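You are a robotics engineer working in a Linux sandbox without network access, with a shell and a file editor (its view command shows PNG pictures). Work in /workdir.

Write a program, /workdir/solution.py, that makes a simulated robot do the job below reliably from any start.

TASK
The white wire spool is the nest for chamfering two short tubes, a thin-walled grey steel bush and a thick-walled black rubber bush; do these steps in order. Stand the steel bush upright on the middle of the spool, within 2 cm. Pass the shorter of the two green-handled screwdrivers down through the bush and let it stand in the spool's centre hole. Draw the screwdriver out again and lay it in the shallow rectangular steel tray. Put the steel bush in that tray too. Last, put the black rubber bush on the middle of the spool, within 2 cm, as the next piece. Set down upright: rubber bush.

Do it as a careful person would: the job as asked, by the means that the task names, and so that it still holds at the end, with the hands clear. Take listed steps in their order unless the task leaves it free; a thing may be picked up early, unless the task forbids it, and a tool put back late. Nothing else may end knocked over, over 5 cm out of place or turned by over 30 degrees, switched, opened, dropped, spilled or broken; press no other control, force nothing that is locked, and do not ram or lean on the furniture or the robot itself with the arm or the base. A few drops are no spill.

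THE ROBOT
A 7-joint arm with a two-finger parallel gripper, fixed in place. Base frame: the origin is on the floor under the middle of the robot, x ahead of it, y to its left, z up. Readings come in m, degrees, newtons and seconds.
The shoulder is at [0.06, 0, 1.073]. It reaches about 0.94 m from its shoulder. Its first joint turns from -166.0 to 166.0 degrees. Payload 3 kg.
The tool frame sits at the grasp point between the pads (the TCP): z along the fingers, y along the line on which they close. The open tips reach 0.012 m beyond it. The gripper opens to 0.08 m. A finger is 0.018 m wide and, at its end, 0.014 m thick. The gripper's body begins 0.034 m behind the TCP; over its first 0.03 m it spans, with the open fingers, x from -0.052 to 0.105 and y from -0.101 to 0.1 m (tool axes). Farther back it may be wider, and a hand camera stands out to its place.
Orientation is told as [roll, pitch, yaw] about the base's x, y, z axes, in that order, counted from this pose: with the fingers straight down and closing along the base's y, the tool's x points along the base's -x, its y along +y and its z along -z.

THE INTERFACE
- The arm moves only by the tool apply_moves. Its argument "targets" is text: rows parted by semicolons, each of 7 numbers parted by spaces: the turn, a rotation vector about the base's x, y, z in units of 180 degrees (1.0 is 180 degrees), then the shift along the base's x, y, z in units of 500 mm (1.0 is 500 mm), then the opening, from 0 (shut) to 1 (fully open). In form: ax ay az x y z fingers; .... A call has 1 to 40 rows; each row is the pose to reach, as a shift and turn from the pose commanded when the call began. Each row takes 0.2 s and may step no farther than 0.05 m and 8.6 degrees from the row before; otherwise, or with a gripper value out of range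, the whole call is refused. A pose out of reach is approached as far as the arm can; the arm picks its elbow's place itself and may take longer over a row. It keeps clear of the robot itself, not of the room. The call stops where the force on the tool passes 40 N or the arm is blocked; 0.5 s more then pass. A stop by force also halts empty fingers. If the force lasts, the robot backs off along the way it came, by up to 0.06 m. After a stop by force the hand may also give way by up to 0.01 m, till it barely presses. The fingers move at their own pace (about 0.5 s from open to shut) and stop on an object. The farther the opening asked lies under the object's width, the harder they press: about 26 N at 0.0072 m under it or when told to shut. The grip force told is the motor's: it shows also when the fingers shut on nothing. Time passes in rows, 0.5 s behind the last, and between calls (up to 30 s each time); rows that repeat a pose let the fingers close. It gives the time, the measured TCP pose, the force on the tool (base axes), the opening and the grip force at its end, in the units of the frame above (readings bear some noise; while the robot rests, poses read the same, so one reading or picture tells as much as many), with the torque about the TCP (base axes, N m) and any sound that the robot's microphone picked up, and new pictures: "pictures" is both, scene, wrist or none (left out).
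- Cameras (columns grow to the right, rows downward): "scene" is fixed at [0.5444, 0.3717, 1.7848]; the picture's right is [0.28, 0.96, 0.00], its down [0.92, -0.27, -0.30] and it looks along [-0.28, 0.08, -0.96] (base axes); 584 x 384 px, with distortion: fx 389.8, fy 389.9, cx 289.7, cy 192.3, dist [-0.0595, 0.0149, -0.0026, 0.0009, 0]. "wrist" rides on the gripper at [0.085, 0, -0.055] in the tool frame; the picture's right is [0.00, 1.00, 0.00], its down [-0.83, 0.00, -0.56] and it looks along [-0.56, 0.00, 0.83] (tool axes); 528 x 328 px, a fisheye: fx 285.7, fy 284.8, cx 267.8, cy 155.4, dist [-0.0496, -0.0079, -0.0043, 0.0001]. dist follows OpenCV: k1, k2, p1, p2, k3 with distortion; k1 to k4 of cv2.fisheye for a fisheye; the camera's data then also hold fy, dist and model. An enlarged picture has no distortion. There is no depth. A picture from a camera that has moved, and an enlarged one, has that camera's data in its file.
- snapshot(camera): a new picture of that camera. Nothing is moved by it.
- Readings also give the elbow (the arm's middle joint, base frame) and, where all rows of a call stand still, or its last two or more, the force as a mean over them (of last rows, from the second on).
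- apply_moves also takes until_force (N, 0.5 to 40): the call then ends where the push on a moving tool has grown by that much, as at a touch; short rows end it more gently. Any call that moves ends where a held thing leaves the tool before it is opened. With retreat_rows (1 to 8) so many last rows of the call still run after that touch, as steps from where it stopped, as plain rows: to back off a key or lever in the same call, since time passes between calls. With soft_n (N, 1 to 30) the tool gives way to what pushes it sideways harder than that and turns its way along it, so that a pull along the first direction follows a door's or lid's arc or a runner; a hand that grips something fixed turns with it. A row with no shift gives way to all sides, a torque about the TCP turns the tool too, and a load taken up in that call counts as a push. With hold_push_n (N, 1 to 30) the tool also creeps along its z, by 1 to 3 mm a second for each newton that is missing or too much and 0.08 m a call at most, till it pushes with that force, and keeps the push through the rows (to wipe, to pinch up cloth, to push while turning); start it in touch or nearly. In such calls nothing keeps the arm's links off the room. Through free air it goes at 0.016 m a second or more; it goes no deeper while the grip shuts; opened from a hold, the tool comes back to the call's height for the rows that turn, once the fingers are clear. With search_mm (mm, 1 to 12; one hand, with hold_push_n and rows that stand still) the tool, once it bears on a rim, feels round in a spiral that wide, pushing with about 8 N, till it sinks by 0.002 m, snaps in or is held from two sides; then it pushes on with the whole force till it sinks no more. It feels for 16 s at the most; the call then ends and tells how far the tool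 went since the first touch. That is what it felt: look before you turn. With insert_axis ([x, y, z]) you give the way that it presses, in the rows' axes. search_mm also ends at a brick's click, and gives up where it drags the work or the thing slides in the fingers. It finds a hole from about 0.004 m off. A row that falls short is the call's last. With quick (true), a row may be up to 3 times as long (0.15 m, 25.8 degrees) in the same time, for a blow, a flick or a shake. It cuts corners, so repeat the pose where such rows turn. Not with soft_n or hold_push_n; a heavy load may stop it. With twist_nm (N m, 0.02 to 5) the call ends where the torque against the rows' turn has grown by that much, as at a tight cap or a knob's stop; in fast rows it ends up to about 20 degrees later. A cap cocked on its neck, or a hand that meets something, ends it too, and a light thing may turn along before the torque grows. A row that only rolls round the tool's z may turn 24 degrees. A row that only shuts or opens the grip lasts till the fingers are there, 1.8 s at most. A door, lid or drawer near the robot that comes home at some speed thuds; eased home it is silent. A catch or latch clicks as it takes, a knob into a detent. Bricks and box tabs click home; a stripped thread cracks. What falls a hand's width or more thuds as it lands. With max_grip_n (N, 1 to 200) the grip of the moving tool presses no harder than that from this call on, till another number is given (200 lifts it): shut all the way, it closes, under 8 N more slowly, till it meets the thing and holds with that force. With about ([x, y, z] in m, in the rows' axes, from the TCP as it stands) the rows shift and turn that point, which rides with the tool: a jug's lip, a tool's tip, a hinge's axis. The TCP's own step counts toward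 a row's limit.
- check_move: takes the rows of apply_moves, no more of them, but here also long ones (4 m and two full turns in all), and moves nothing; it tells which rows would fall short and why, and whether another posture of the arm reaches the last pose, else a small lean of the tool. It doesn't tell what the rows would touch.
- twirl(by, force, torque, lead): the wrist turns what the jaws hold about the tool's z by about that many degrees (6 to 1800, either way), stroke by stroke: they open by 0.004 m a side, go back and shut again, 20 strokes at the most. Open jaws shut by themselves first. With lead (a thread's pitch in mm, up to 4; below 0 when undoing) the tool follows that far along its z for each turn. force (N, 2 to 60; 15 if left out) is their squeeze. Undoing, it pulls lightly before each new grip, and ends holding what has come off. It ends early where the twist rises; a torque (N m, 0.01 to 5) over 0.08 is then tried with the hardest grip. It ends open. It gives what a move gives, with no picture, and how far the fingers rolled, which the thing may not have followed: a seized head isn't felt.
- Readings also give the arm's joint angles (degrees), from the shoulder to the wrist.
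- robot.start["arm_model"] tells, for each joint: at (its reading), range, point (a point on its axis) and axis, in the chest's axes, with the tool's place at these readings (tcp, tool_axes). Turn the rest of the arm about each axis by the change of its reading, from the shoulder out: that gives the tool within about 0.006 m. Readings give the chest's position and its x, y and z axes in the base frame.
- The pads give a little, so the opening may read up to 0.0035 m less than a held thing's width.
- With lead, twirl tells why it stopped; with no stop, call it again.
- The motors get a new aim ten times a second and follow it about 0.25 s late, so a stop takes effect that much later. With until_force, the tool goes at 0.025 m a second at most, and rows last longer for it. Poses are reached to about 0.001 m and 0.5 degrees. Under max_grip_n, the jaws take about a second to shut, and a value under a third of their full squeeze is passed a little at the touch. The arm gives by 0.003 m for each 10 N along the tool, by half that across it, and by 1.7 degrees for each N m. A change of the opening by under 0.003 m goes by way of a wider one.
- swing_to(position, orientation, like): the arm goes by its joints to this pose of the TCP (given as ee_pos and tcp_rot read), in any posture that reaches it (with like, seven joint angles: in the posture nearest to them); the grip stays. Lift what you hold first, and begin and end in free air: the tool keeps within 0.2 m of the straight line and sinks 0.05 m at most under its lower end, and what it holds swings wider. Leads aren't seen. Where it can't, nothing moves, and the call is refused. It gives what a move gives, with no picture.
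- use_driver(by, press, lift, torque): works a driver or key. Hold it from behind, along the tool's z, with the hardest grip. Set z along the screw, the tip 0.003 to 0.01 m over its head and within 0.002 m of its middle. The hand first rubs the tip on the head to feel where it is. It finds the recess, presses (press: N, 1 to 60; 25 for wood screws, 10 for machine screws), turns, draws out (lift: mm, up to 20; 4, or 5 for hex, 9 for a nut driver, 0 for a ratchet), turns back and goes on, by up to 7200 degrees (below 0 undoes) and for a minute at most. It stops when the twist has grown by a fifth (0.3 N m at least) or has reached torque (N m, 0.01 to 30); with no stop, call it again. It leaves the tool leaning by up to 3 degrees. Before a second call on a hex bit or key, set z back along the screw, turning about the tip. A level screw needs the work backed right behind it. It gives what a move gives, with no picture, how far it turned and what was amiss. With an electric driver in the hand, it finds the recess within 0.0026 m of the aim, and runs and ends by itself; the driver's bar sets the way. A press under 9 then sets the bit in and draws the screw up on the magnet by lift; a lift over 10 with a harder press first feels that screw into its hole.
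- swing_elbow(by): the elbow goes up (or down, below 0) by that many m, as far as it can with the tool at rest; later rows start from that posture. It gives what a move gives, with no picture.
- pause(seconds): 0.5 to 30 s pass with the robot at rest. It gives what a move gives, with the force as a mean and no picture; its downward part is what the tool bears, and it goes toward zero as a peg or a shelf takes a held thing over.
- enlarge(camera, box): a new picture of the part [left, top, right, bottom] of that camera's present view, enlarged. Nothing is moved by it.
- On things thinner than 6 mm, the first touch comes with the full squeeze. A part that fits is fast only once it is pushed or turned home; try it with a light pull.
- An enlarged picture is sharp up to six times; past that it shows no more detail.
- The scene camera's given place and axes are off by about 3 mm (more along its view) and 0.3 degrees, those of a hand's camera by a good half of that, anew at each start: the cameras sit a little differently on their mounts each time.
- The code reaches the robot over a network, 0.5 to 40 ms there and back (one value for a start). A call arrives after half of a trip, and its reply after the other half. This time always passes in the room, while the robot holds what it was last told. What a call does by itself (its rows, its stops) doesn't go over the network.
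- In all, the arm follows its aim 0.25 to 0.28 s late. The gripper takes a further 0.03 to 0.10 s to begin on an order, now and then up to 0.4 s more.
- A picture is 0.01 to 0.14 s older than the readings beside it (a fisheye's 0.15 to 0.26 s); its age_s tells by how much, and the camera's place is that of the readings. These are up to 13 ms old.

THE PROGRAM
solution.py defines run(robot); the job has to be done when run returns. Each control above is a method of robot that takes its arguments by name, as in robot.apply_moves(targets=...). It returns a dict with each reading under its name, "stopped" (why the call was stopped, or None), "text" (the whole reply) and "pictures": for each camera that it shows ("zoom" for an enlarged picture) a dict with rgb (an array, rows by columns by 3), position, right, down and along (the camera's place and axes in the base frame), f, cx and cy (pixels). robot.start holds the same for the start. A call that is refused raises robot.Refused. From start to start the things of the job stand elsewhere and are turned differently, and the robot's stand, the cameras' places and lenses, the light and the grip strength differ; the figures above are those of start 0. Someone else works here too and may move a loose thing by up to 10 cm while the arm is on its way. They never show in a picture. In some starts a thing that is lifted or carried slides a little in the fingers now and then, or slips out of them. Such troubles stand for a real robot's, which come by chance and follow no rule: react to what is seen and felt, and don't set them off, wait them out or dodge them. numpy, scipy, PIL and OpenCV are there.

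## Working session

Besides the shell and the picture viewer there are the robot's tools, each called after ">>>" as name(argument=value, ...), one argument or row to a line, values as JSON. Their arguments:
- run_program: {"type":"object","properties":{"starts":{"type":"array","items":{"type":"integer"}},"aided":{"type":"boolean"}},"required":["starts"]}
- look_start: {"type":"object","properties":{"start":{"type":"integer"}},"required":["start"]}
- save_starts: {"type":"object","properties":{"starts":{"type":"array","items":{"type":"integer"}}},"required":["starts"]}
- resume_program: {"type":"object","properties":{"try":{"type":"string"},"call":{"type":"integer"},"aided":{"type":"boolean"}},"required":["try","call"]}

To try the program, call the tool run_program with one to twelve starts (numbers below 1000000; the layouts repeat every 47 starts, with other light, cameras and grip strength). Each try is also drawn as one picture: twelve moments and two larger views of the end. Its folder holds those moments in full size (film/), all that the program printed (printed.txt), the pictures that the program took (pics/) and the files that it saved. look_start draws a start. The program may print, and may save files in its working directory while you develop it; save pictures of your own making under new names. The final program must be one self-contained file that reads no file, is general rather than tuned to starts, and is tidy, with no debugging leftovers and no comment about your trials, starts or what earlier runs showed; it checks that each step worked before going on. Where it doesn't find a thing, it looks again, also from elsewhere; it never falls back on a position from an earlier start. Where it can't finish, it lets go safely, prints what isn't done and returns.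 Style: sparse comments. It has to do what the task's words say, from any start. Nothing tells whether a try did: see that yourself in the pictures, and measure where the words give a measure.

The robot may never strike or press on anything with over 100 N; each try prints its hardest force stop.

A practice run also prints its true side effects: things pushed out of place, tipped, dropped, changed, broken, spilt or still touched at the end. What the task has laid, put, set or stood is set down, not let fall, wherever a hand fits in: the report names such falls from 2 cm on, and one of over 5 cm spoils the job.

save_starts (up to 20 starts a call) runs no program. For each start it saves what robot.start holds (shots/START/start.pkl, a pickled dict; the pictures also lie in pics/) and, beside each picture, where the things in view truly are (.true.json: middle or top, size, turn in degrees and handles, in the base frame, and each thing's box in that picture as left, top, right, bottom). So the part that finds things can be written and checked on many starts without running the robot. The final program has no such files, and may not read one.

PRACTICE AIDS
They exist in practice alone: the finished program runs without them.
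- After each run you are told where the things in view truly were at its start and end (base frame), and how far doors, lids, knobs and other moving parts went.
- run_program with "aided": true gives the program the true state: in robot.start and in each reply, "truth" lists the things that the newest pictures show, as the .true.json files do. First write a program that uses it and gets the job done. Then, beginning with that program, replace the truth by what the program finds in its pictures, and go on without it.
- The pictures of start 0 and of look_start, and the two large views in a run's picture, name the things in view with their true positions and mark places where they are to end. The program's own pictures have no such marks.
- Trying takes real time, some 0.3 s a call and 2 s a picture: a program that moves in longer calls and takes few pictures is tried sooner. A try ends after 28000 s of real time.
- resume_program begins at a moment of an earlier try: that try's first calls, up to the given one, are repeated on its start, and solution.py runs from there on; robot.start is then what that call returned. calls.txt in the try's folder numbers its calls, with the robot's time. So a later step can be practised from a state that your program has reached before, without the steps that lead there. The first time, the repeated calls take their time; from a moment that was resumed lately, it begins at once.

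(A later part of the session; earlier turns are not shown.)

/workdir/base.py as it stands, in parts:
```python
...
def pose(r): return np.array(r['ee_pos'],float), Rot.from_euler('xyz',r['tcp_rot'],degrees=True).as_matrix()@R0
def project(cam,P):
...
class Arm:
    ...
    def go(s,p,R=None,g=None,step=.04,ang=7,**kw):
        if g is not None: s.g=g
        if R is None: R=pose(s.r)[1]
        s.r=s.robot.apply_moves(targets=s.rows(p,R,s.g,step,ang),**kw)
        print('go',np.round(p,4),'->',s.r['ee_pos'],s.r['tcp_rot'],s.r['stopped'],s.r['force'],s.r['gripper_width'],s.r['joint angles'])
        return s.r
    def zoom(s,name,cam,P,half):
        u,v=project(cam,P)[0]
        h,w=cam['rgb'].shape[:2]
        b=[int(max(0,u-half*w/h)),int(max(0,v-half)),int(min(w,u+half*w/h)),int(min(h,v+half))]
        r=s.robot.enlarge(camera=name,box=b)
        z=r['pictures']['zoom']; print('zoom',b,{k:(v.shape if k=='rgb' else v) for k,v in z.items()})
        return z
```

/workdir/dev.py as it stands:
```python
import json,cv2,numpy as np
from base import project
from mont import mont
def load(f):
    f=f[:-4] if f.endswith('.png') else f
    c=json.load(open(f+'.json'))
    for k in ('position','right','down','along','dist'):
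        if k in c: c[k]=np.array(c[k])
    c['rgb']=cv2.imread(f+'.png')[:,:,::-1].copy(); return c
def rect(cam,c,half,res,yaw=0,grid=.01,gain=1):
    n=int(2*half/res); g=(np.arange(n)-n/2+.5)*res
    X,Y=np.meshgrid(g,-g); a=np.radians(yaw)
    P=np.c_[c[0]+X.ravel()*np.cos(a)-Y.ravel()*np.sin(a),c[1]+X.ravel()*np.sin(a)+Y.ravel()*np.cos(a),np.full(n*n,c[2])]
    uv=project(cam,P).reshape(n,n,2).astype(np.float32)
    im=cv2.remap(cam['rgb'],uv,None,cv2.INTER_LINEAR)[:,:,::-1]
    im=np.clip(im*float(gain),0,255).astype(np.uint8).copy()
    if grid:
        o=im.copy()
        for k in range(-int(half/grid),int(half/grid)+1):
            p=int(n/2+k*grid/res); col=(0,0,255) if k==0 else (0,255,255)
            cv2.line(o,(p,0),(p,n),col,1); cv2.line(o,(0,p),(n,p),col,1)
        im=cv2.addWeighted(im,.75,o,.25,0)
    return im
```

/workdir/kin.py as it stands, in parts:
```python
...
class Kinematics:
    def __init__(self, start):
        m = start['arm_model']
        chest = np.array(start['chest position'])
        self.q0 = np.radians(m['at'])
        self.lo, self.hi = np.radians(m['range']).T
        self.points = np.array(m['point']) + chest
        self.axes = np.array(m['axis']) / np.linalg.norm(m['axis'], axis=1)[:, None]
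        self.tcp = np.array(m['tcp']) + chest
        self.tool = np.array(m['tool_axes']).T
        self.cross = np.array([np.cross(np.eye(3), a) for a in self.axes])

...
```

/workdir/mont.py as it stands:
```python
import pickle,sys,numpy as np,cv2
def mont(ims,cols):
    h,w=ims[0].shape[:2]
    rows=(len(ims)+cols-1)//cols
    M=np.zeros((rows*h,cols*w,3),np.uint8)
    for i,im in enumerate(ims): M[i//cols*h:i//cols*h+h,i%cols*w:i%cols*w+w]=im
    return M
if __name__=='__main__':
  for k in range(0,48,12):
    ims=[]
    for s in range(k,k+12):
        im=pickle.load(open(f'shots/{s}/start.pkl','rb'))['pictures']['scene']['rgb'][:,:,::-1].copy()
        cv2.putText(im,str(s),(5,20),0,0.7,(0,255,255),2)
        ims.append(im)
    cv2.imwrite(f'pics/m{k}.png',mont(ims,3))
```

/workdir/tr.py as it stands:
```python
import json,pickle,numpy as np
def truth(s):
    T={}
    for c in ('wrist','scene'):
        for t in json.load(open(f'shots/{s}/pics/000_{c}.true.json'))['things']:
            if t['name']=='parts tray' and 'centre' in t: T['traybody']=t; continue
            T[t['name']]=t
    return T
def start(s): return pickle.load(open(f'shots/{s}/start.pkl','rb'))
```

>>> run_program(
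  starts=[0],
  aided=true,
)

```text
start 0: the program ran to its end; ended at 11 s after 6 calls; force stops 0; side effects: none; picture: runs/006_start0/film.png
truly, at the start (base frame, m): steel bush middle [0.121, 0.771, 0.77], turned -105.0 degrees; winding wire spool middle [0.343, 0.432, 0.787], turned -9.0 degrees; short screwdriver middle [0.016, 0.673, 0.77], turned -6.0 degrees; parts tray top [0.502, 0.639, 0.764], turned 156.0 degrees; hard rubber bush middle [0.561, 0.319, 0.773], turned 148.0 degrees; winding wire middle [0.251, 0.38, 0.76]
truly, at the end (base frame, m): winding wire spool middle [0.343, 0.432, 0.787], turned -9.0 degrees; short screwdriver middle [0.016, 0.673, 0.77], turned -6.0 degrees; parts tray top [0.502, 0.639, 0.764], turned 156.0 degrees; hard rubber bush middle [0.561, 0.319, 0.773], turned 148.0 degrees; parts tray middle [0.502, 0.639, 0.772], turned 156.0 degrees; plastic tub middle [0.714, 0.488, 0.803], turned 135.0 degrees; slot insulating paper middle [0.68, 0.734, 0.76], its own corners [[0.723, 0.756, 0.76], [0.65, 0.771, 0.76], [0.637, 0.712, 0.76], [0.711, 0.697, 0.76]], 100% lying open; leather wallet middle [0.771, 0.683, 0.774], turned 121.0 degrees; winding wire middle [0.251, 0.38, 0.76]; finned motor housing middle [0.655, 0.888, 0.827], turned 135.0 degrees
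[63.1, 27.0, 4.1, 99.4, -91.6, 79.3, 48.9] [ 63.  27.   4.  99. -92.  79.  49.]
zoom [229, 124, 518, 314] {'position': array([0.5444, 0.3717, 1.7848]), 'right': array([0.2828, 0.9592, 0.    ]), 'down': array([ 0.9165, -0.2702, -0.2951]), 'along': array([-0.283 ,  0.0834, -0.9555]), 'f': 770.9, 'cx': 121.2, 'cy': 136.9, 'age_s': 0.109, 'rgb': (385, 584, 3)}
POSE [0.5, 0.5499, 1.0799] [-82.9, -13.0, 74.8]
[118.0, 71.8, -80.5, 90.7, -12.3, 57.5, 105.4] [118.  72. -81.  91. -12.  57. 105.]
zoom [239, 125, 528, 315] {'position': array([0.5444, 0.3717, 1.7848]), 'right': array([0.2828, 0.9592, 0.    ]), 'down': array([ 0.9165, -0.2702, -0.2951]), 'along': array([-0.283 ,  0.0834, -0.9555]), 'f': 769.6, 'cx': 101.0, 'cy': 134.9, 'age_s': 0.073, 'rgb': (385, 584, 3)}
POSE [0.4997, 0.5506, 1.0802] [46.8, -75.3, -75.7]
[97.1, 32.1, -38.0, 100.0, -76.3, 64.1, -42.6] [ 99.  33. -40. 100. -75.  63. -43.]
zoom [229, 124, 518, 314] {'position': array([0.5444, 0.3717, 1.7848]), 'right': array([0.2828, 0.9592, 0.    ]), 'down': array([ 0.9165, -0.2702, -0.2951]), 'along': array([-0.283 ,  0.0834, -0.9555]), 'f': 770.9, 'cx': 121.2, 'cy': 136.9, 'age_s': 0.053, 'rgb': (385, 584, 3)}
POSE [0.5, 0.5499, 1.0796] [-61.4, 75.4, 104.6]
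```

```bash
cd /workdir; cat > hv.py <<'E'
import glob,re
from dev import *
from base import *
d=sorted(glob.glob('runs/*'))[-1]
txt=open(d+'/printed.txt').read()
ps=[eval('('+l[5:].replace('] [','],[')+')') for l in txt.split('\n') if l.startswith('POSE')]
ims=[]
for k,(f,(p,e)) in enumerate(zip(sorted(glob.glob(d+'/pics/*zoom.png')),ps)):
    c=load(f); p,R=pose({'ee_pos':p,'tcp_rot':e})
    res=.0005;n=600; g=(np.arange(n)-n/2+.5)*res
    U,V=np.meshgrid(g,g)
    ax=0 if abs(R[:,1]@c['along'])>.7 else 1
    P=p+U.reshape(-1,1)*R[:,ax]+(V.reshape(-1,1)-.1)*R[:,2]
    im=cv2.remap(c['rgb'],project(c,P).reshape(n,n,2).astype(np.float32),None,1)[:,:,::-1].copy()
    im=(255*(im/255.)**.7).astype(np.uint8)
    o=im.copy()
    for j in range(0,600,20):
        cv2.line(o,(j,0),(j,n),(0,0,255) if j==300 else (0,255,255),1); cv2.line(o,(0,j),(n,j),(0,0,255) if j==500 else (0,255,255),1)
    ims.append(cv2.addWeighted(im,.8,o,.2,0))
cv2.imwrite('pics/hand.png',mont(ims,3))
E
python3 hv.py
```

```text
(no output)
```

View /workdir/pics/hand.png

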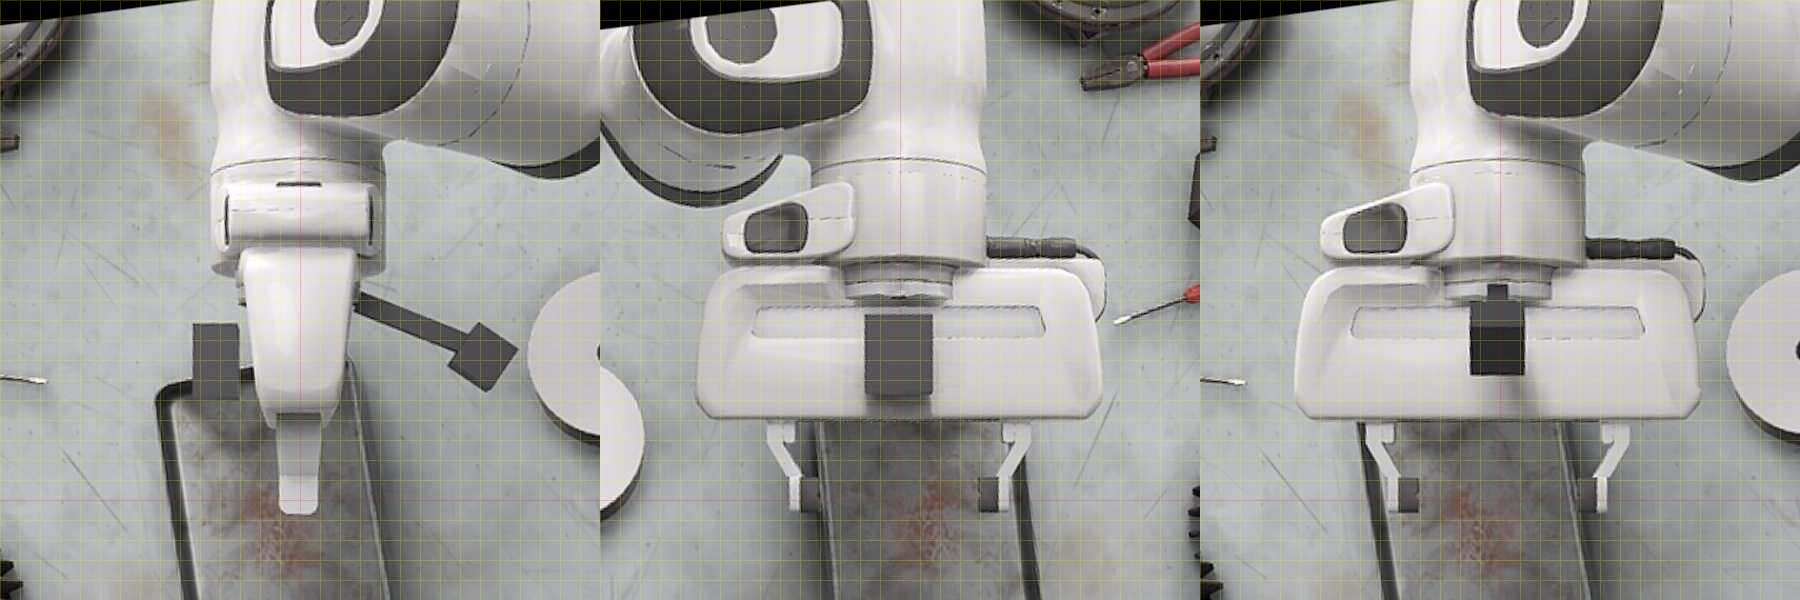

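```bash
mkdir -p /workdir/src; cd /workdir/src; cat > a_head.py <<'E'
"""Nest a steel bush on the spool, pass a screwdriver through it, clear both into the tray, nest the rubber bush."""
from collections import namedtuple

import cv2
import numpy as np
from scipy import ndimage
from scipy.spatial.transform import Rotation

BENCH = 0.76
SPOOL_TOP, SPOOL_RADIUS, HOLE_RADIUS = BENCH + 0.055, 0.0545, 0.010
TRAY_FLOOR, TRAY_RIM, TRAY_HALF = BENCH + 0.004, BENCH + 0.025, np.array([0.110, 0.075])

Tube = namedtuple('Tube', 'outer inner height')
BUSHES = {'steel': Tube(0.0156, 0.0135, 0.020), 'rubber': Tube(0.0143, 0.004, 0.026)}

# Along the screwdriver, from the middle of its grip toward its tip.
BUTT, COLLAR, TIP, GRIP_RADIUS = -0.023, 0.045, 0.100, 0.010

NAMES = {'spool': 'spool', 'tray': 'tray', 'steel': 'steel bush', 'rubber': 'rubber bush', 'driver': 'short screwdriver'}
HELD_WIDTH = {'steel': (0.026, 0.035), 'rubber': (0.021, 0.032), 'driver': (0.014, 0.024)}
OPEN_WIDTH = {'steel': 0.052, 'rubber': 0.050, 'driver': 0.042}
FULL_WIDTH = 0.08

UP = np.array([0.0, 0.0, 1.0])
HAND_DOWN = np.diag([-1.0, 1.0, -1.0])

Thing = namedtuple('Thing', 'centre axis')
Pose = namedtuple('Pose', 'p R')


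class Setback(Exception):
    """A step did not go as planned; the job looks again and goes on from what it sees."""


def unit(v):
    return v / (np.linalg.norm(v, axis=-1, keepdims=True) + 1e-12)


def heading(degrees):
    a = np.radians(degrees)
    return np.stack([np.cos(a), np.sin(a), np.zeros_like(a)], -1)


def bearing(v):
    return np.degrees(np.arctan2(v[..., 1], v[..., 0]))


def level_distance(a, b):
    return np.linalg.norm(a[..., :2] - b[..., :2], axis=-1)


def at_height(p, z):
    return np.array([p[0], p[1], z])


def upright(thing):
    return abs(thing.axis[2]) > 0.8


def hand_axes(azimuth, tilt, roll=0.0):
    """Tool axes with the camera toward `azimuth`, and the fingers leaning that way by `tilt`."""
    ahead, t = heading(azimuth), np.radians(tilt)
    x, z = ahead * np.cos(t) + UP * np.sin(t), ahead * np.sin(t) - UP * np.cos(t)
    R = np.column_stack([x, np.cross(z, x), z])
    return Rotation.from_rotvec(ahead * np.radians(roll)).as_matrix() @ R if roll else R


def to_tool(pose, thing):
    return Thing(pose.R.T @ (thing.centre - pose.p), pose.R.T @ thing.axis)


def to_room(pose, thing):
    return Thing(pose.p + pose.R @ thing.centre, pose.R @ thing.axis)


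def raised(pose, by):
    return Pose(pose.p + by * UP, pose.R)


def tray_distance(tray, points):
    """Signed level distance from the tray's rim, below zero inside."""
    offset = points - tray.centre
    q = np.abs(np.stack([offset @ tray.axis, offset @ np.cross(UP, tray.axis)], -1)) - TRAY_HALF
    return np.linalg.norm(np.maximum(q, 0), axis=-1) + np.minimum(q.max(-1), 0)


def box_points(xs, ys, zs, spacing):
    ranges = [np.linspace(a, b, max(2, int(abs(b - a) / spacing) + 2)) for a, b in (xs, ys, zs)]
    return np.stack(np.meshgrid(*ranges), -1).reshape(-1, 3)


def finger_points(width):
    parts = []
    for side in (1, -1):
        y = side * (width / 2 + np.array([0, 0.014, 0.027]))
        parts += [box_points((-0.009, 0.009), y[:2], (-0.012, 0.012), 0.01),
                  box_points((-0.011, 0.011), y[1:], (-0.034, -0.022), 0.012)]
    return np.vstack(parts)


HAND_POINTS = np.vstack([
    box_points((-0.019, 0.019), (-0.103, 0.103), (-0.034, -0.036), 0.02),
    box_points((-0.031, 0.031), (-0.103, 0.103), (-0.08, -0.12), 0.04),
    box_points((-0.054, -0.03), (-0.017, 0.017), (-0.047, -0.088), 0.025),
    box_points((0.074, 0.098), (-0.014, 0.014), (-0.051, -0.088), 0.025),
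    box_points((0.104, 0.109), (-0.014, 0.014), (-0.065, -0.08), 0.03),
    box_points((-0.045, 0.045), (-0.09, 0.06), (-0.125, -0.17), 0.05)])


def body_spheres(name, thing):
    """Centres and radii of spheres that together stand for a bush or the screwdriver."""
    if name == 'driver':
        along = np.linspace(BUTT + 0.006, TIP - 0.003, 15)
        return thing.centre + along[:, None] * thing.axis, np.where(along < COLLAR - 0.004, GRIP_RADIUS, 0.003)
    tube = BUSHES[name]
    return thing.centre[None], np.array([np.hypot(tube.outer, tube.height / 2)])
E
cat > b_arm.py <<'E'


class Kinematics:
    def __init__(self, start):
        model, chest = start['arm_model'], np.array(start['chest position'])
        self.zero = np.radians(model['at'])
        self.low, self.high = np.radians(model['range']).T
        self.points, self.axes = np.array(model['point']) + chest, unit(np.array(model['axis']))
        self.tcp, self.tool = np.array(model['tcp']) + chest, np.array(model['tool_axes']).T
        self.shoulder = self.points[1]
        self.skews = np.array([np.cross(np.eye(3), axis) for axis in self.axes])

    def forward(self, q):
        """Tool places, tool axes, joint points and joint axes for a batch of postures."""
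        n = len(q)
        R, shift = np.tile(np.eye(3), (n, 1, 1)), np.zeros((n, 3))
        points, axes = np.empty((n, 7, 3)), np.empty((n, 7, 3))
        for j, skew in enumerate(self.skews):
            points[:, j], axes[:, j] = R @ self.points[j] + shift, R @ self.axes[j]
            angle = (q[:, j] - self.zero[j])[:, None, None]
            R = R @ (np.eye(3) + np.sin(angle) * skew + (1 - np.cos(angle)) * (skew @ skew))
            shift = points[:, j] - R @ self.points[j]
        return R @ self.tcp + shift, R @ self.tool, points, axes

    def solve(self, poses, steps=50):
        """Elbow-up postures for the poses, and how awkward each is (infinite when out of reach)."""
        p, R = np.array([pose.p for pose in poses]), np.array([pose.R for pose in poses])
        middle, half = (self.high + self.low) / 2, (self.high - self.low) / 2
        q = np.tile(np.radians([0.0, 20, 0, 110, 0, 50, 0]), (len(p), 1))
        q[:, 0] = np.radians(bearing(p - 0.2 * R[:, :, 2] - self.shoulder))
        roll = q[:, 0] + np.radians(90 - bearing(R[:, :, 1]))
        q[:, 6] = (roll - middle[6] + np.pi) % (2 * np.pi) - np.pi + middle[6]
        for step in range(steps):
            at, turn, points, axes = self.forward(q)
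            error = np.c_[p - at, 0.3 * Rotation.from_matrix(R @ turn.transpose(0, 2, 1)).as_rotvec()]
            miss = np.linalg.norm(error, axis=1)
            error *= np.minimum(1, 0.1 / (miss + 1e-9))[:, None]
            Jt = np.concatenate([np.cross(axes, at[:, None] - points), 0.3 * axes], 2)
            J = Jt.transpose(0, 2, 1)
            inward = -0.15 * ((q - middle) / half) ** 5 * (step < steps - 10)
            rest = np.linalg.solve(J @ Jt + 6e-4 * np.eye(6), error[..., None] - J @ inward[..., None])
            q = np.clip(q + inward + (Jt @ rest)[..., 0], self.low, self.high)
        room = np.degrees(np.minimum(q - self.low, self.high - q))
        room[:, 3] = np.minimum(room[:, 3], np.degrees(q[:, 3]) - 26)
        cost = np.sum(np.maximum(0, 1 - room / 30) ** 2, 1) * 3 + 0.3 * np.abs(q[:, 2]) + 0.2 * np.abs(q[:, 4])
        return q, np.where((miss < 0.001) & (room.min(1) > 2), cost, np.inf)


def between(a, b, step=0.04, turn=7.0):
    """Evenly spaced poses on the straight way from a to b, without a."""
    spin = Rotation.from_matrix(b.R @ a.R.T).as_rotvec()
    n = int(max(np.linalg.norm(b.p - a.p) / step, np.degrees(np.linalg.norm(spin)) / turn)) + 1
    return [Pose(a.p + (b.p - a.p) * k / n, Rotation.from_rotvec(spin * k / n).as_matrix() @ a.R)
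            for k in range(1, n + 1)]


class Arm:
    def __init__(self, robot):
        self.robot, self.kinematics = robot, Kinematics(robot.start)
        self.held, self.in_hand = None, None
        self.opening = FULL_WIDTH
        self.read(robot.start)
        self.aim = self.pose

    def read(self, reply):
        R = Rotation.from_euler('xyz', reply['tcp_rot'], degrees=True).as_matrix() @ HAND_DOWN
        self.pose = Pose(np.array(reply['ee_pos'], float), R)
        self.joints, self.width = np.radians(reply['joint angles']), reply['gripper_width']

    def rows(self, poses):
        rows = [[*Rotation.from_matrix(R @ self.aim.R.T).as_rotvec() / np.pi, *(p - self.aim.p) / 0.5,
                 self.opening / FULL_WIDTH] for p, R in poses]
        return ';'.join(' '.join(f'{value:.5f}' for value in row) for row in rows)

    def can_follow(self, poses):
        stride = len(poses) // 36 + 1
        try:
            reply = self.robot.check_move(targets=self.rows(poses[:-1:stride] + poses[-1:]))
        except self.robot.Refused:
            return False
        return 'fall short' not in reply['text']

    def follow(self, poses, **options):
        """Go through the poses; False where something stopped the arm."""
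        for first in range(0, len(poses), 24):
            part = poses[first:first + 24]
            reply = self.robot.apply_moves(targets=self.rows(part), **options)
            self.read(reply)
            self.aim = self.pose if reply['stopped'] else part[-1]
            self.check_hold()
            if reply['stopped']:
                return False
        return True

    def check_hold(self):
        if self.held and self.width < HELD_WIDTH[self.held][0] - 0.006:
            name, self.held = self.held, None
            raise Setback(f'the {NAMES[name]} slipped out of the fingers')

    def go(self, poses):
        if not self.follow(poses + poses[-1:]):
            raise Setback('the arm was stopped on its way')

    def move(self, pose, step=0.03):
        self.go(between(self.aim, pose, step))

    def settle(self, pose):
        """Move to the pose and take out what the arm falls short of it."""
        self.move(pose, 0.015)
        for _ in range(3):
            if np.linalg.norm(self.pose.p - pose.p) < 0.0008:
                break
            self.aim = Pose(self.pose.p, self.aim.R)
            self.move(pose, 0.002)

    def lower(self, z, step, force=3.0):
        """Go straight down to the height z; True where a touch ended it."""
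        return not self.follow(between(self.aim, Pose(at_height(self.aim.p, z), self.aim.R), step), until_force=force)

    def swing(self, pose, joints):
        angles = Rotation.from_matrix(pose.R @ HAND_DOWN).as_euler('xyz', degrees=True)
        try:
            reply = self.robot.swing_to(position=pose.p.tolist(), orientation=angles.tolist(),
                                        like=np.degrees(joints).tolist())
        except self.robot.Refused:
            return False
        self.read(reply)
        self.aim = self.pose
        self.check_hold()
        return not reply['stopped']

    def set_opening(self, width, rows=1):
        start, self.held = self.width, None
        for self.opening in np.linspace(start, width, rows + 1)[1:].clip(0, FULL_WIDTH):
            self.follow([self.aim] * 2)

    def grip(self, name, thing):
        self.opening = 0.0
        self.follow([self.aim] * 4)
        low, high = HELD_WIDTH[name]
        if not low < self.width < high:
            self.set_opening(OPEN_WIDTH[name])
            raise Setback(f'the fingers did not get the {NAMES[name]}')
        centre, axis = to_tool(self.pose, thing)
        self.held, self.in_hand = name, Thing(centre * [1, 0, 1], unit(axis * [1, 0, 1]))

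    def wait(self, seconds):
        self.read(self.robot.pause(seconds=seconds))
        self.check_hold()

    def spheres(self, joints=None):
        """Centres and radii of spheres that cover the arm's links."""
        _, _, points, axes = self.kinematics.forward((self.joints if joints is None else joints)[None])
        chain = [self.kinematics.shoulder - 0.3 * UP, *points[0, [1, 3, 5, 6]], points[0, 6] + 0.05 * axes[0, 6]]
        centres = np.vstack([np.linspace(a, b, 8) for a, b in zip(chain, chain[1:])])
        return centres, np.repeat([0.11, 0.11, 0.10, 0.075, 0.06], 8)
E
cd ..; python3 - <<'E'
from tr import *
exec(open('src/a_head.py').read()+open('src/b_arm.py').read())
K=Kinematics(start(0))
n=0
for s in range(47):
    T=truth(s)['short screwdriver']; c=np.array(T['centre']); a=heading(T['yaw'])
    g=c-a*0.0385
    direct=[Pose(at_height(g,.778),hand_axes(T['yaw'],t)) for t in (25,30,35,40,45)]
    q,cost=K.solve(direct)
    flat=[Pose(at_height(g,.778),hand_axes(T['yaw']+f,t,r)) for f in (0,180) for t in (-20,0,20,35) for r in (0,)]
    q2,cost2=K.solve(flat)
    rel=(T['yaw']-bearing(g-K.shoulder)+180)%360-180
    n+=cost.min()>2
    print(s,'r %.2f rel %4d'%(level_distance(g,K.shoulder),rel),np.round(cost,1),round(cost2.min(),1))
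print(n)
E
```

```text
0 r 0.68 rel -102 [0.1 0.1 0.1 0.1 0.1] 0.1
1 r 0.66 rel   73 [0.2 0.2 0.2 0.3 0.3] 0.0
2 r 0.82 rel -140 [inf inf inf inf inf] 0.1
3 r 0.61 rel  -78 [0.2 0.2 0.2 0.3 0.3] 0.0
4 r 0.67 rel  -17 [0.1 0.2 0.6 1.2 1.9] 0.0
5 r 0.73 rel  108 [0.1 0.1 0.1 0.4 1.7] 0.0
6 r 0.59 rel    2 [0.4 1.2 2.3 inf inf] 0.0
7 r 0.57 rel -114 [0.1 0.1 0.1 0.1 0.1] 0.0
8 r 0.60 rel -116 [0.1 0.1 0.1 0.1 0.2] 0.1
9 r 0.70 rel   17 [0.3 0.3 0.3 0.8 1.8] 0.0
10 r 0.81 rel  154 [inf inf inf inf inf] 0.1
11 r 0.64 rel -102 [0.1 0.1 0.2 0.2 0.2] 0.0
12 r 0.70 rel -104 [0.1 0.1 0.1 0.1 0.2] 0.0
13 r 0.59 rel  136 [0.1 0.1 0.1 0.1 0.1] 0.0
14 r 0.62 rel -106 [0.1 0.1 0.2 0.2 0.2] 0.0
15 r 0.80 rel  178 [inf inf inf inf inf] 0.0
16 r 0.72 rel  117 [0.1 0.1 0.2 0.9 inf] 0.0
17 r 0.73 rel  -76 [0.1 0.2 0.2 0.2 0.2] 0.0
18 r 0.74 rel  158 [inf inf inf inf inf] 0.0
19 r 0.60 rel -117 [0.1 0.1 0.1 0.1 0.1] 0.0
20 r 0.66 rel -175 [0.  0.  1.1 inf inf] 0.0
21 r 0.72 rel  -79 [0.1 0.2 0.2 0.2 0.2] 0.0
22 r 0.57 rel -128 [0.1 0.1 0.1 0.1 0.1] 0.0
23 r 0.76 rel  107 [0.7 3.  inf inf inf] 0.0
24 r 0.67 rel -122 [0.1 0.1 0.1 0.1 0.1] 0.0
25 r 0.50 rel -125 [0.1 0.1 0.1 0.1 0.1] 0.0
26 r 0.74 rel -120 [0.2 1.1 inf inf inf] 0.0
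27 r 0.75 rel   13 [0.3 0.3 0.3 0.4 1. ] 0.0
28 r 0.57 rel -108 [0.1 0.1 0.1 0.2 0.2] 0.0
29 r 0.75 rel  -18 [0.1 0.1 0.2 0.3 0.7] 0.0
30 r 0.74 rel  151 [inf inf inf inf inf] 0.0
31 r 0.61 rel   85 [0.2 0.2 0.2 0.2 0.3] 0.0
32 r 0.63 rel   67 [0.2 0.2 0.3 0.3 0.3] 0.0
33 r 0.69 rel  -70 [0.1 0.2 0.2 0.2 0.2] 0.0
34 r 0.80 rel  -47 [0.1 0.2 0.2 0.2 0.3] 0.1
35 r 0.64 rel   32 [0.5 0.5 0.5 0.9 1.8] 0.0
36 r 0.72 rel -129 [0.1 1.4 inf inf inf] 0.0
37 r 0.71 rel  104 [0.1 0.1 0.1 0.1 0.2] 0.0
38 r 0.61 rel  150 [0.1 0.1 0.1 0.1 0.1] 0.0
39 r 0.85 rel  133 [inf inf inf inf inf] 0.4
40 r 0.60 rel   77 [0.2 0.2 0.2 0.3 0.3] 0.0
41 r 0.65 rel    6 [0.2 0.3 1.1 2.2 inf] 0.0
42 r 0.73 rel -114 [0.1 0.1 0.7 inf inf] 0.0
43 r 0.63 rel  119 [0.1 0.1 0.1 0.1 0.1] 0.0
44 r 0.77 rel   93 [0.1 0.2 0.5 1.1 2.6] 0.0
45 r 0.75 rel   89 [0.1 0.1 0.2 0.2 0.2] 0.0
46 r 0.60 rel -155 [0.1 0.1 0.1 0.1 0.1] 0.0
6
```

```bash
cd /workdir/src; cat > d_job.py <<'E'


def finger_reach(R, width):
    """How far the fingers' lowest corner lies under the TCP."""
    return -(finger_points(width) @ R[2]).min()


def floor_under(things, point):
    if level_distance(point, things['spool'].centre) < SPOOL_RADIUS:
        return SPOOL_TOP
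    return TRAY_FLOOR if tray_distance(things['tray'], point) < 0 else BENCH


def holding_pose(in_hand, centre, azimuth, tilt):
    R = hand_axes(azimuth, tilt)
    return Pose(centre - R @ in_hand.centre, R)


def standing_tilt(in_hand):
    return (np.degrees(np.arctan2(in_hand.axis[0], -in_hand.axis[2])) + 90) % 180 - 90


def lying_tilt(in_hand):
    return (np.degrees(np.arctan2(in_hand.axis[2], in_hand.axis[0])) + 90) % 180 - 90


class Planner:
    """Picks hand poses that are in reach and clear of things, and takes the arm to them."""

    def __init__(self, arm, eyes):
        self.arm, self.eyes = arm, eyes

    def solids(self, points, skip=()):
        """For each thing on the bench: its name, the points' level distance from it, and its top."""
        for name, thing in self.eyes.things.items():
            if name in skip or name == self.arm.held:
                continue
            if name == 'spool':
                yield name, level_distance(points, thing.centre) - SPOOL_RADIUS, SPOOL_TOP
            elif name == 'tray':
                yield name, np.abs(tray_distance(thing, points) + 0.004) - 0.004, TRAY_RIM
            elif name == 'driver':
                centres, radii = body_spheres(name, thing)
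                gaps = level_distance(points[..., None, :], centres[::2]) - radii[::2]
                yield name, gaps.min(-1), (centres[:, 2] + radii).max()
            else:
                tube = BUSHES[name]
                yield name, level_distance(points, thing.centre) - tube.outer - 0.002, thing.centre[2] + tube.outer
        yield 'clutter', self.eyes.clutter_distance(points), CLUTTER_TOP

    def crowding(self, poses, name):
        """Cost of the hand's nearness to things while it takes or leaves the named one."""
        p, R = np.array([pose.p for pose in poses]), np.array([pose.R for pose in poses])
        cost = np.zeros(len(poses))
        for shape, near in ((finger_points(OPEN_WIDTH[name]), 0.012), (HAND_POINTS, 0.03)):
            points = p[:, None] + shape @ R.transpose(0, 2, 1)
            for other, distance, top in self.solids(points, [name]):
                above = points[..., 2] - top
                gap = np.where((distance > 0) & (above > 0), np.hypot(distance, above), np.maximum(distance, above))
                gap = gap.min(1)
                cost += 1.5 * np.clip(1 - gap / near, 0, 1.3) ** 2
                if other != 'clutter':
                    cost += 2500 * np.maximum(0, 0.001 - gap)
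        return cost + 1000 * np.maximum(0, BENCH + 0.01 - points[..., 2].min(1))

    def rate(self, poses, name):
        joints, cost = self.arm.kinematics.solve(poses + [raised(pose, 0.09) for pose in poses])
        n = len(poses)
        return joints[:n], np.maximum(cost[:n], cost[n:]) + self.crowding(poses, name)

    def ranked(self, joints, cost):
        cost = cost + 0.2 * np.abs(joints - self.arm.joints).sum(1)
        order = [i for i in np.argsort(cost) if cost[i] < WORST_COST]
        if not order:
            raise Setback('no hand pose is both in reach and clear')
        return order

    def route(self, goal, joints):
        """Poses along a straight way in joint space, raised until the hand and its load clear everything."""
        arm = self.arm
        start = arm.aim
        n = int(max(np.degrees(np.abs(joints - arm.joints).max()) / 4, np.linalg.norm(goal.p - start.p) / 0.025)) + 2
        if n <= 8:
            way = [start] + between(start, goal, 0.02, 4)
            p, R = np.array([pose.p for pose in way]), np.array([pose.R for pose in way])
        else:
            p, R = arm.kinematics.forward(np.linspace(arm.joints, joints, n))[:2]
            p += np.linspace(start.p - p[0], goal.p - p[-1], n)
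            R[0], R[-1] = start.R, goal.R
        shape = np.vstack([HAND_POINTS, finger_points(max(arm.width, arm.opening))])
        sizes = np.zeros(len(shape))
        if arm.held:
            centres, radii = body_spheres(arm.held, arm.in_hand)
            shape, sizes = np.vstack([shape, centres]), np.r_[sizes, radii]
        offsets = shape @ R.transpose(0, 2, 1)
        tops = np.full(offsets.shape[:2], BENCH)
        for _, distance, top in self.solids(p[:, None] + offsets):
            tops = np.where(distance < 0.025 + sizes, np.maximum(tops, top), tops)
        height = (tops + sizes + 0.02 - offsets[..., 2]).max()
        p[:, 2] = np.maximum(height, np.linspace(start.p[2], goal.p[2], len(p)))
        corners = [start, *map(Pose, p, R), goal]
        return [pose for a, b in zip(corners, corners[1:]) if not (np.allclose(a.p, b.p) and np.allclose(a.R, b.R))
                for pose in between(a, b)] or [goal]

    def reach(self, poses, joints, order, above=0.0):
        """Bring the hand `above` the first pose that the arm can get to, and return its index."""
        arm = self.arm
        for i in order[:10]:
            goal = raised(poses[i], above)
            way = self.route(goal, joints[i])
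            if arm.can_follow(way + between(goal, poses[i])):
                arm.go(way)
                return i
        arm.follow(between(arm.aim, Pose(at_height(arm.aim.p, max(arm.aim.p[2], SWING_HEIGHT)), arm.aim.R)))
        for i in order[:10]:
            goal = raised(poses[i], above)
            high = Pose(at_height(goal.p, max(goal.p[2], SWING_HEIGHT)), goal.R)
            if arm.swing(high, joints[i]) and arm.can_follow(between(high, poses[i])):
                arm.move(goal)
                return i
        raise Setback('the arm found no way there')

    def face(self, target, distance, near=None, aside=(0,)):
        """Point the hand camera at the target, in a posture close to `near`."""
        poses = []
        for side in aside:
            ray = unit(CAMERA_ALONG + np.tan(np.radians(side)) * np.array([0, 1, 0]) - 0.1 * CAMERA_DOWN)
            for tilt in (0, 12, 24, 35, 45):
                axes = [hand_axes(azimuth, tilt) for azimuth in range(0, 360, 15)]
                poses += [Pose(target - R @ (CAMERA_PLACE + distance * ray), R) for R in axes]
        joints, cost = self.arm.kinematics.solve(poses)
        cost = 0.5 * cost + np.abs(joints - (self.arm.joints if near is None else near)).sum(1)
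        order = [i for i in np.argsort(cost) if np.isfinite(cost[i])]
        self.reach(poses, joints, order)


CLUTTER_TOP, SWING_HEIGHT, WORST_COST = BENCH + 0.13, BENCH + 0.29, 14.0
CAMERA_PLACE = np.array([0.085, 0.0, -0.055])
CAMERA_ALONG, CAMERA_DOWN = np.array([-0.562, 0.0, 0.827]), np.array([-0.827, 0.0, -0.562])


class Job:
    def __init__(self, robot):
        self.arm = Arm(robot)
        self.eyes = Eyes(robot, self.arm)
        self.plan = Planner(self.arm, self.eyes)
        self.things = self.eyes.things

    def look(self, name, near=None):
        """Find the thing afresh with the hand camera; tell how far it is from where it was thought to be."""
        before = self.things[name]
        aside = (-24, 24) if self.arm.held == 'driver' and name != 'tray' else (0,)
        self.plan.face(self.things[name].centre, 0.30 if name == 'tray' else 0.19, near, aside)
        self.eyes.find(name)
        return level_distance(self.things[name].centre, before.centre)

    def grasps(self, name):
        """Ways to take the thing, grouped by how it would then sit in the hand."""
        thing, width = self.things[name], OPEN_WIDTH[name]
        floor = floor_under(self.things, thing.centre)
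        if name != 'driver' and upright(thing):
            styles = [(np.arange(0, 360, 15), tilt, 0) for tilt in (0, 12, 24, 35, 45, -15)]
        else:
            tilts = (0, 20, 25, 30, 35, 40, 45, -20) if name == 'driver' else (35, 45, -25)
            styles = [([bearing(thing.axis) + flip], tilt, 0) for tilt in tilts for flip in (0, 180)]
            if name == 'driver':
                styles += [([bearing(thing.axis) + flip], 0, roll) for roll in (-10, 10) for flip in (0, 180)]
        for azimuths, tilt, roll in styles:
            poses = []
            for azimuth in azimuths:
                R = hand_axes(azimuth, tilt, roll)
                z = max(floor + finger_reach(R, width) + (0.005 if name == 'rubber' else 0.003), thing.centre[2])
                back = 0.003 if not roll else z - thing.centre[2]
                poses.append(Pose(at_height(thing.centre - back * R[:, 2], z), R))
            yield poses, (abs(tilt) / 60 if len(poses) > 1 else 0) + abs(roll) / 3

    def rate_grasps(self, name, placings):
        poses, extra = [], []
        for group, bias in self.grasps(name):
            later, later_bias = placings(name, to_tool(group[0], self.things[name]))
            later_cost = (self.plan.rate(later, name)[1] + later_bias).min() if later else np.inf
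            poses, extra = poses + group, extra + [bias + later_cost] * len(group)
        joints, cost = self.plan.rate(poses, name)
        return poses, joints, cost + extra

    def pick(self, name, placings):
        arm, plan = self.arm, self.plan
        arm.opening = OPEN_WIDTH[name]
        poses, joints, cost = self.rate_grasps(name, placings)
        for _ in range(4):
            moved = self.look(name, joints[plan.ranked(joints, cost)[0]])
            poses, joints, cost = self.rate_grasps(name, placings)
            if moved < 0.02:
                break
        grasp = poses[plan.reach(poses, joints, plan.ranked(joints, cost), 0.06)]
        arm.settle(raised(grasp, 0.035))
        if arm.lower(grasp.p[2], 0.005, 4.0) and arm.pose.p[2] > grasp.p[2] + 0.003:
            raise Setback(f'the hand met something above the {NAMES[name]}')
        arm.grip(name, self.things[name])
        arm.move(raised(arm.aim, 0.04), 0.012)

    def on_spool(self, name, in_hand):
        centre = at_height(self.things['spool'].centre, SPOOL_TOP + BUSHES[name].height / 2)
        tilt = standing_tilt(in_hand)
        return [holding_pose(in_hand, centre, azimuth, tilt) for azimuth in range(0, 360, 15)], 0.0

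    def in_hole(self, name, in_hand):
        if in_hand.axis[0] < 0 or lying_tilt(in_hand) < 15:
            return [], 0.0
        hole, bush = self.things['spool'].centre, self.things['steel'].centre
        centre = at_height(hole + 0.7 * (bush - hole) * (level_distance(bush, hole) < 0.01), BENCH + TIP)
        tilt = standing_tilt(in_hand)
        return [holding_pose(in_hand, centre, azimuth, tilt) for azimuth in range(0, 360, 10)], abs(tilt + 55) / 15

    def in_tray(self, name, in_hand):
        tray = self.things['tray']
        across, poses, bias = np.cross(UP, tray.axis), [], []
        other = self.things['steel' if name == 'driver' else 'driver']
        others = body_spheres('steel' if name == 'driver' else 'driver', other)[0]
        if name == 'driver':
            tilt, z = lying_tilt(in_hand), TRAY_FLOOR + GRIP_RADIUS
            azimuths = bearing(tray.axis) + np.array([0, 25, 50, 130, 155, 180, 205, 230, 310, 335])
            spots = [(u, v) for u in (-0.03, 0, 0.03) for v in (-0.025, 0, 0.025)]
        else:
            tilt, z = standing_tilt(in_hand), TRAY_FLOOR + BUSHES[name].height / 2
            azimuths = bearing(tray.axis) + np.arange(0, 360, 45)
            spots = [(u, v) for u in np.linspace(-0.072, 0.072, 5) for v in (-0.037, 0, 0.037)]
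        for u, v in spots:
            for azimuth in azimuths:
                centre = at_height(tray.centre + u * tray.axis + v * across, z)
                if name == 'driver':
                    centre = centre - np.sign(in_hand.axis[0]) * heading(azimuth) * (BUTT + TIP) / 2
                pose = holding_pose(in_hand, centre, azimuth, tilt)
                centres, radii = body_spheres(name, to_room(pose, in_hand))
                rim = -(tray_distance(tray, centres) + radii).max()
                apart = level_distance(centres[:, None], others).min()
                if rim > 0.014 and apart > 0.035:
                    poses.append(pose)
                    bias.append(max(0, 1 - rim / 0.035) + 2 * max(0, 1 - apart / 0.065))
        return poses, np.array(bias)

    def on_bench(self, name, in_hand):
        """Clear places to lay the screwdriver, from which a leaning grip on it is easy."""
        poses, bias, later = [], [], []
        for centre, azimuth, cost in self.eyes.free_places(self.arm.kinematics.shoulder):
            poses.append(holding_pose(in_hand, centre, azimuth + 180 * (in_hand.axis[0] < 0), lying_tilt(in_hand)))
            later.append(Pose(centre + 0.007 * UP, hand_axes(azimuth, 35)))
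            bias.append(cost + 2 * level_distance(centre, self.things[name].centre))
        return poses, (np.array(bias) + self.plan.rate(later, name)[1] if poses else 0.0)

    def carry(self, placings, target, above):
        """Bring what is held over its place, after a fresh look at the target."""
        arm, plan = self.arm, self.plan
        for looks in range(5):
            poses, bias = placings(arm.held, arm.in_hand)
            if not poses:
                raise Setback(f'there is no place for the {NAMES[arm.held]}')
            joints, cost = plan.rate(poses, arm.held)
            order = plan.ranked(joints, cost + bias)
            if not target or looks == 4:
                break
            if self.look(target, joints[order[0]]) < 0.025:
                target = None
        return poses[plan.reach(poses, joints, order, above)]

    def let_go(self):
        arm = self.arm
        name = arm.held
        arm.move(raised(arm.aim, 0.0007))
        self.things[name] = to_room(arm.pose, arm.in_hand)
        arm.set_opening(OPEN_WIDTH[name], 2)

    def put(self, placings, target):
        arm = self.arm
        name = arm.held
        place = self.carry(placings, target, 0.05)
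        self.eyes.check_grip()
        arm.settle(raised(place, 0.022))
        if not arm.lower(place.p[2] - 0.012, 0.002):
            raise Setback(f'nothing bore the {NAMES[name]} where it was to be set down')
        print('touch', name, arm.pose.p - place.p)
        self.let_go()
        arm.move(raised(arm.aim, 0.06), 0.015)
        self.look(name)

    def stand_driver(self):
        arm = self.arm
        place = self.carry(self.in_hole, 'spool', 0.10)
        self.eyes.check_grip()
        arm.settle(raised(place, 0.088))
        touched = arm.lower(place.p[2] - 0.012, 0.002)
        print('touch driver', touched, arm.pose.p - place.p)
        self.eyes.check_grip()
        self.let_go()
        grip = arm.aim
        arm.move(Pose(grip.p - 0.04 * grip.R[:, 2], grip.R), 0.01)
        arm.wait(2.0)
        self.eyes.find('driver')
        arm.settle(grip)
        arm.grip('driver', self.things['driver'])
        arm.move(raised(arm.aim, 0.10), 0.006)
        self.eyes.check_grip()

    def work(self):
        self.pick('steel', self.on_spool)
        self.put(self.on_spool, 'spool')
        if self.rate_grasps('driver', self.in_hole)[2].min() > 6:
            self.pick('driver', self.on_bench)
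            self.put(self.on_bench, None)
        self.pick('driver', self.in_hole)
        self.stand_driver()
        self.put(self.in_tray, 'tray')
        self.pick('steel', self.in_tray)
        self.put(self.in_tray, 'tray')
        self.pick('rubber', self.on_spool)
        self.put(self.on_spool, 'spool')
E
cat > t_truth.py <<'E'

import pickle, time
LOG=[]
TN={'winding wire spool':'spool','parts tray':'tray','steel bush':'steel','hard rubber bush':'rubber','short screwdriver':'driver'}
def from_truth(tr):
    out={}
    for t in tr:
        n=TN.get(t['name'])
        if n is None: continue
        c=np.array(t.get('centre',t.get('top')),float); a=heading(t['yaw'])
        if n=='spool': out[n]=Thing(at_height(c,SPOOL_TOP),UP)
        elif n=='tray': out[n]=Thing(at_height(c,TRAY_RIM),a)
        elif n=='driver':
            ti=np.radians(t['tilt']); a=a*np.cos(ti)-UP*np.sin(ti); out[n]=Thing(c-a*.0385,a)
        else: out[n]=Thing(c,UP if t['tilt']<45 else a)
    return out
class Eyes:
    def __init__(s,robot,arm):
        s.robot,s.arm=robot,arm; s.things=from_truth(robot.start['truth'])
        sc=robot.start['pictures']['scene']
    def shot(s,tag,cam='wrist'):
        r=s.robot.snapshot(camera=cam); a=s.arm
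        LOG.append(dict(tag=tag,cam=r['pictures'][cam],truth=r['truth'],p=a.pose.p,R=a.pose.R,joints=a.joints,width=a.width,held=a.held,in_hand=tuple(a.in_hand) if a.held else None,things={k:tuple(v) for k,v in s.things.items()}))
        pickle.dump(LOG,open('log.pkl','wb'))
        return r['truth']
    def find(s,name):
        tr=s.shot(name); T=from_truth(tr)
        print('find',name,[t for t in tr if TN.get(t['name'])==name][:1],'err',np.round(s.arm.pose.p-s.arm.aim.p,4))
        if name not in T: T=from_truth(s.shot(name,'scene'))
        s.things.update({k:v for k,v in T.items() if k!=s.arm.held})
    def check_grip(s):
        tr=s.shot('grip'); T=from_truth(tr); n=s.arm.held
        print('grip',n,s.arm.width,[t for t in tr if TN.get(t['name'])==n],'thought',s.arm.in_hand,'is',to_tool(s.arm.pose,T[n]) if n in T else None,'err',np.round(s.arm.pose.p-s.arm.aim.p,4))
    def clutter_distance(s,p): return np.ones(p.shape[:-1])
    def free_places(s,sh):
        c=s.things['driver'].centre; b=bearing(c-sh)
        return [(at_height(c-heading(b)*.05,BENCH+.01),b+d,0) for d in (-70,-45,45,70)]
def run(robot):
    np.set_printoptions(precision=4,suppress=True,linewidth=200)
    am=robot.apply_moves
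    def logged(**k):
        r=am(**k)
        if r['stopped']: print('STOP',r['t'],r['stopped'],r['ee_pos'],r['force'],r['gripper_width'])
        return r
    robot.apply_moves=logged
    cm=robot.check_move
    def logged2(**k):
        r=cm(**k)
        if 'short' in r['text']: print('CHECK',r['text'])
        return r
    robot.check_move=logged2
    job=Job(robot)
    try: job.work()
    except Setback as e:
        print('SETBACK',e); job.arm.wait(2); print(job.eyes.shot('after','scene')); job.eyes.shot('after')
E
cd ..; cat src/a_head.py src/b_arm.py src/d_job.py src/t_truth.py > solution.py; python3 -c "import solution"
```

```text
(no output)
```

>>> run_program(
  starts=[0],
  aided=true,
)

```text
start 0: the program ran to its end; ended at 60 s after 42 calls; force stops 0; side effects: none; picture: runs/007_start0/film.png
truly, at the start (base frame, m): steel bush middle [0.121, 0.771, 0.77], turned -105.0 degrees; winding wire spool middle [0.343, 0.432, 0.787], turned -9.0 degrees; short screwdriver middle [0.016, 0.673, 0.77], turned -6.0 degrees; parts tray top [0.502, 0.639, 0.764], turned 156.0 degrees; hard rubber bush middle [0.561, 0.319, 0.773], turned 148.0 degrees; winding wire middle [0.251, 0.38, 0.76]
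truly, at the end (base frame, m): steel bush middle [0.344, 0.433, 0.825], turned -131.0 degrees; winding wire spool middle [0.343, 0.432, 0.787], turned -9.0 degrees; short screwdriver middle [0.235, 0.552, 0.77], turned 23.0 degrees; parts tray top [0.502, 0.639, 0.764], turned 156.0 degrees; hard rubber bush middle [0.561, 0.319, 0.773], turned 148.0 degrees; winding wire middle [0.251, 0.38, 0.76]; parts tray middle [0.502, 0.639, 0.772], turned 156.0 degrees; grey fan top cover middle [0.167, 0.976, 0.833], turned 175.0 degrees; grey fan stator middle [0.167, 0.976, 0.853], turned 175.0 degrees; grey fan bottom cover middle [0.167, 0.976, 0.794], turned 175.0 degrees
truly, parts that move: combination pliers handle turns from 0 (shut) to 32 (open) degrees: 0 at the start, 0 to 0 on the way, 0 at the end; tare key slides from 0 (shut) to 2 (open) mm: -0 at the start, -0 to -0 on the way, -0 at the end
84]}] thought Thing(centre=array([ 0.0004, -0.    ,  0.0046]), axis=array([ 0.0017, -0.    , -1.    ])) is Thing(centre=array([ 0.0005, -0.0001,  0.0049]), axis=array([ 0.0017,  0.0052, -1.    ])) err [-0.0009 -0.0009 -0.0007]
STOP 28.2 stopped in row 14: the force on the tool changed by as much as was asked; the commanded pose now lies on the row's line, as far along as the tool got [0.3442, 0.4332, 0.8297] [-0.2, 0.8, -0.1] 0.0312
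touch steel [0.0008 0.0011 0.0001]
find steel [{'name': 'steel bush', 'centre': [0.344, 0.433, 0.825], 'size': [0.033, 0.031, 0.02], 'yaw': -131.0, 'tilt': 0, 'foot_top_z': [0.815, 0.835]}] err [-0.0002 -0.0009  0.001 ]
find driver [{'name': 'short screwdriver', 'centre': [0.016, 0.673, 0.77], 'size': [0.123, 0.02, 0.02], 'yaw': -6.0, 'tilt': 0, 'foot_top_z': [0.76, 0.78]}] err [-0.0003  0.0002 -0.0004]
STOP 57.1 stopped in row 23: the held thing left the tool; the commanded pose is now the measured one [0.2301, 0.5636, 0.903] [3.0, -1.8, 1.1] 0.0002
SETBACK the short screwdriver slipped out of the fingers
[{'name': 'steel bush', 'centre': [0.344, 0.433, 0.825], 'size': [0.033, 0.031, 0.02], 'yaw': -131.0, 'tilt': 0, 'foot_top_z': [0.815, 0.835]}, {'name': 'winding wire spool', 'centre': [0.343, 0.432, 0.787], 'size': [0.112, 0.107, 0.055], 'yaw': -9.0, 'tilt': 0, 'foot_top_z': [0.76, 0.815]}, {'name': 'short screwdriver', 'centre': [0.235, 0.552, 0.77], 'size': [0.123, 0.02, 0.02], 'yaw': 23.0, 'tilt': 135, 'foot_top_z': [0.756, 0.784]}, {'name': 'parts tray', 'top': [0.502, 0.639, 0.764], 'size': [0.214, 0.144], 'yaw': 156.0}, {'name': 'hard rubber bush', 'centre': [0.561, 0.319, 0.773], 'size': [0.03, 0.026, 0.026], 'yaw': 148.0, 'tilt': 0, 'foot_top_z': [0.76, 0.786]}, {'name': 'winding wire', 'centre': [0.251, 0.38, 0.76], 'corners': [[0.219, 0.313, 0.708], [0.219, 0.313, 0.708], [0.295, 0.454, 0.789], [0.295, 0.454, 0.789]], 'top_z': 0.789}, {'name': 'parts tray', 'centre': [0.502, 0.639, 0.772], 'size': [0.22, 0.15, 0.025], 'yaw': 156.0, 'tilt': 0, 'foot_top_z': [0.76, 0.785]}, {'name': 'grey fan top cover', 'centre': [0.167, 0.976, 0.833], 'size': [0.18, 0.18, 0.043], 'yaw': 175.0, 'tilt': 0, 'foot_top_z': [0.812, 0.855]}, {'name': 'grey fan stator', 'centre': [0.167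, 0.976, 0.853], 'size': [0.124, 0.124, 0.145], 'yaw': 175.0, 'tilt': 0, 'foot_top_z': [0.781, 0.926]}, {'name': 'grey fan bottom cover', 'centre': [0.167, 0.976, 0.794], 'size': [0.184, 0.184, 0.036], 'yaw': 175.0, 'tilt': 0, 'foot_top_z': [0.776, 0.812]}]
```

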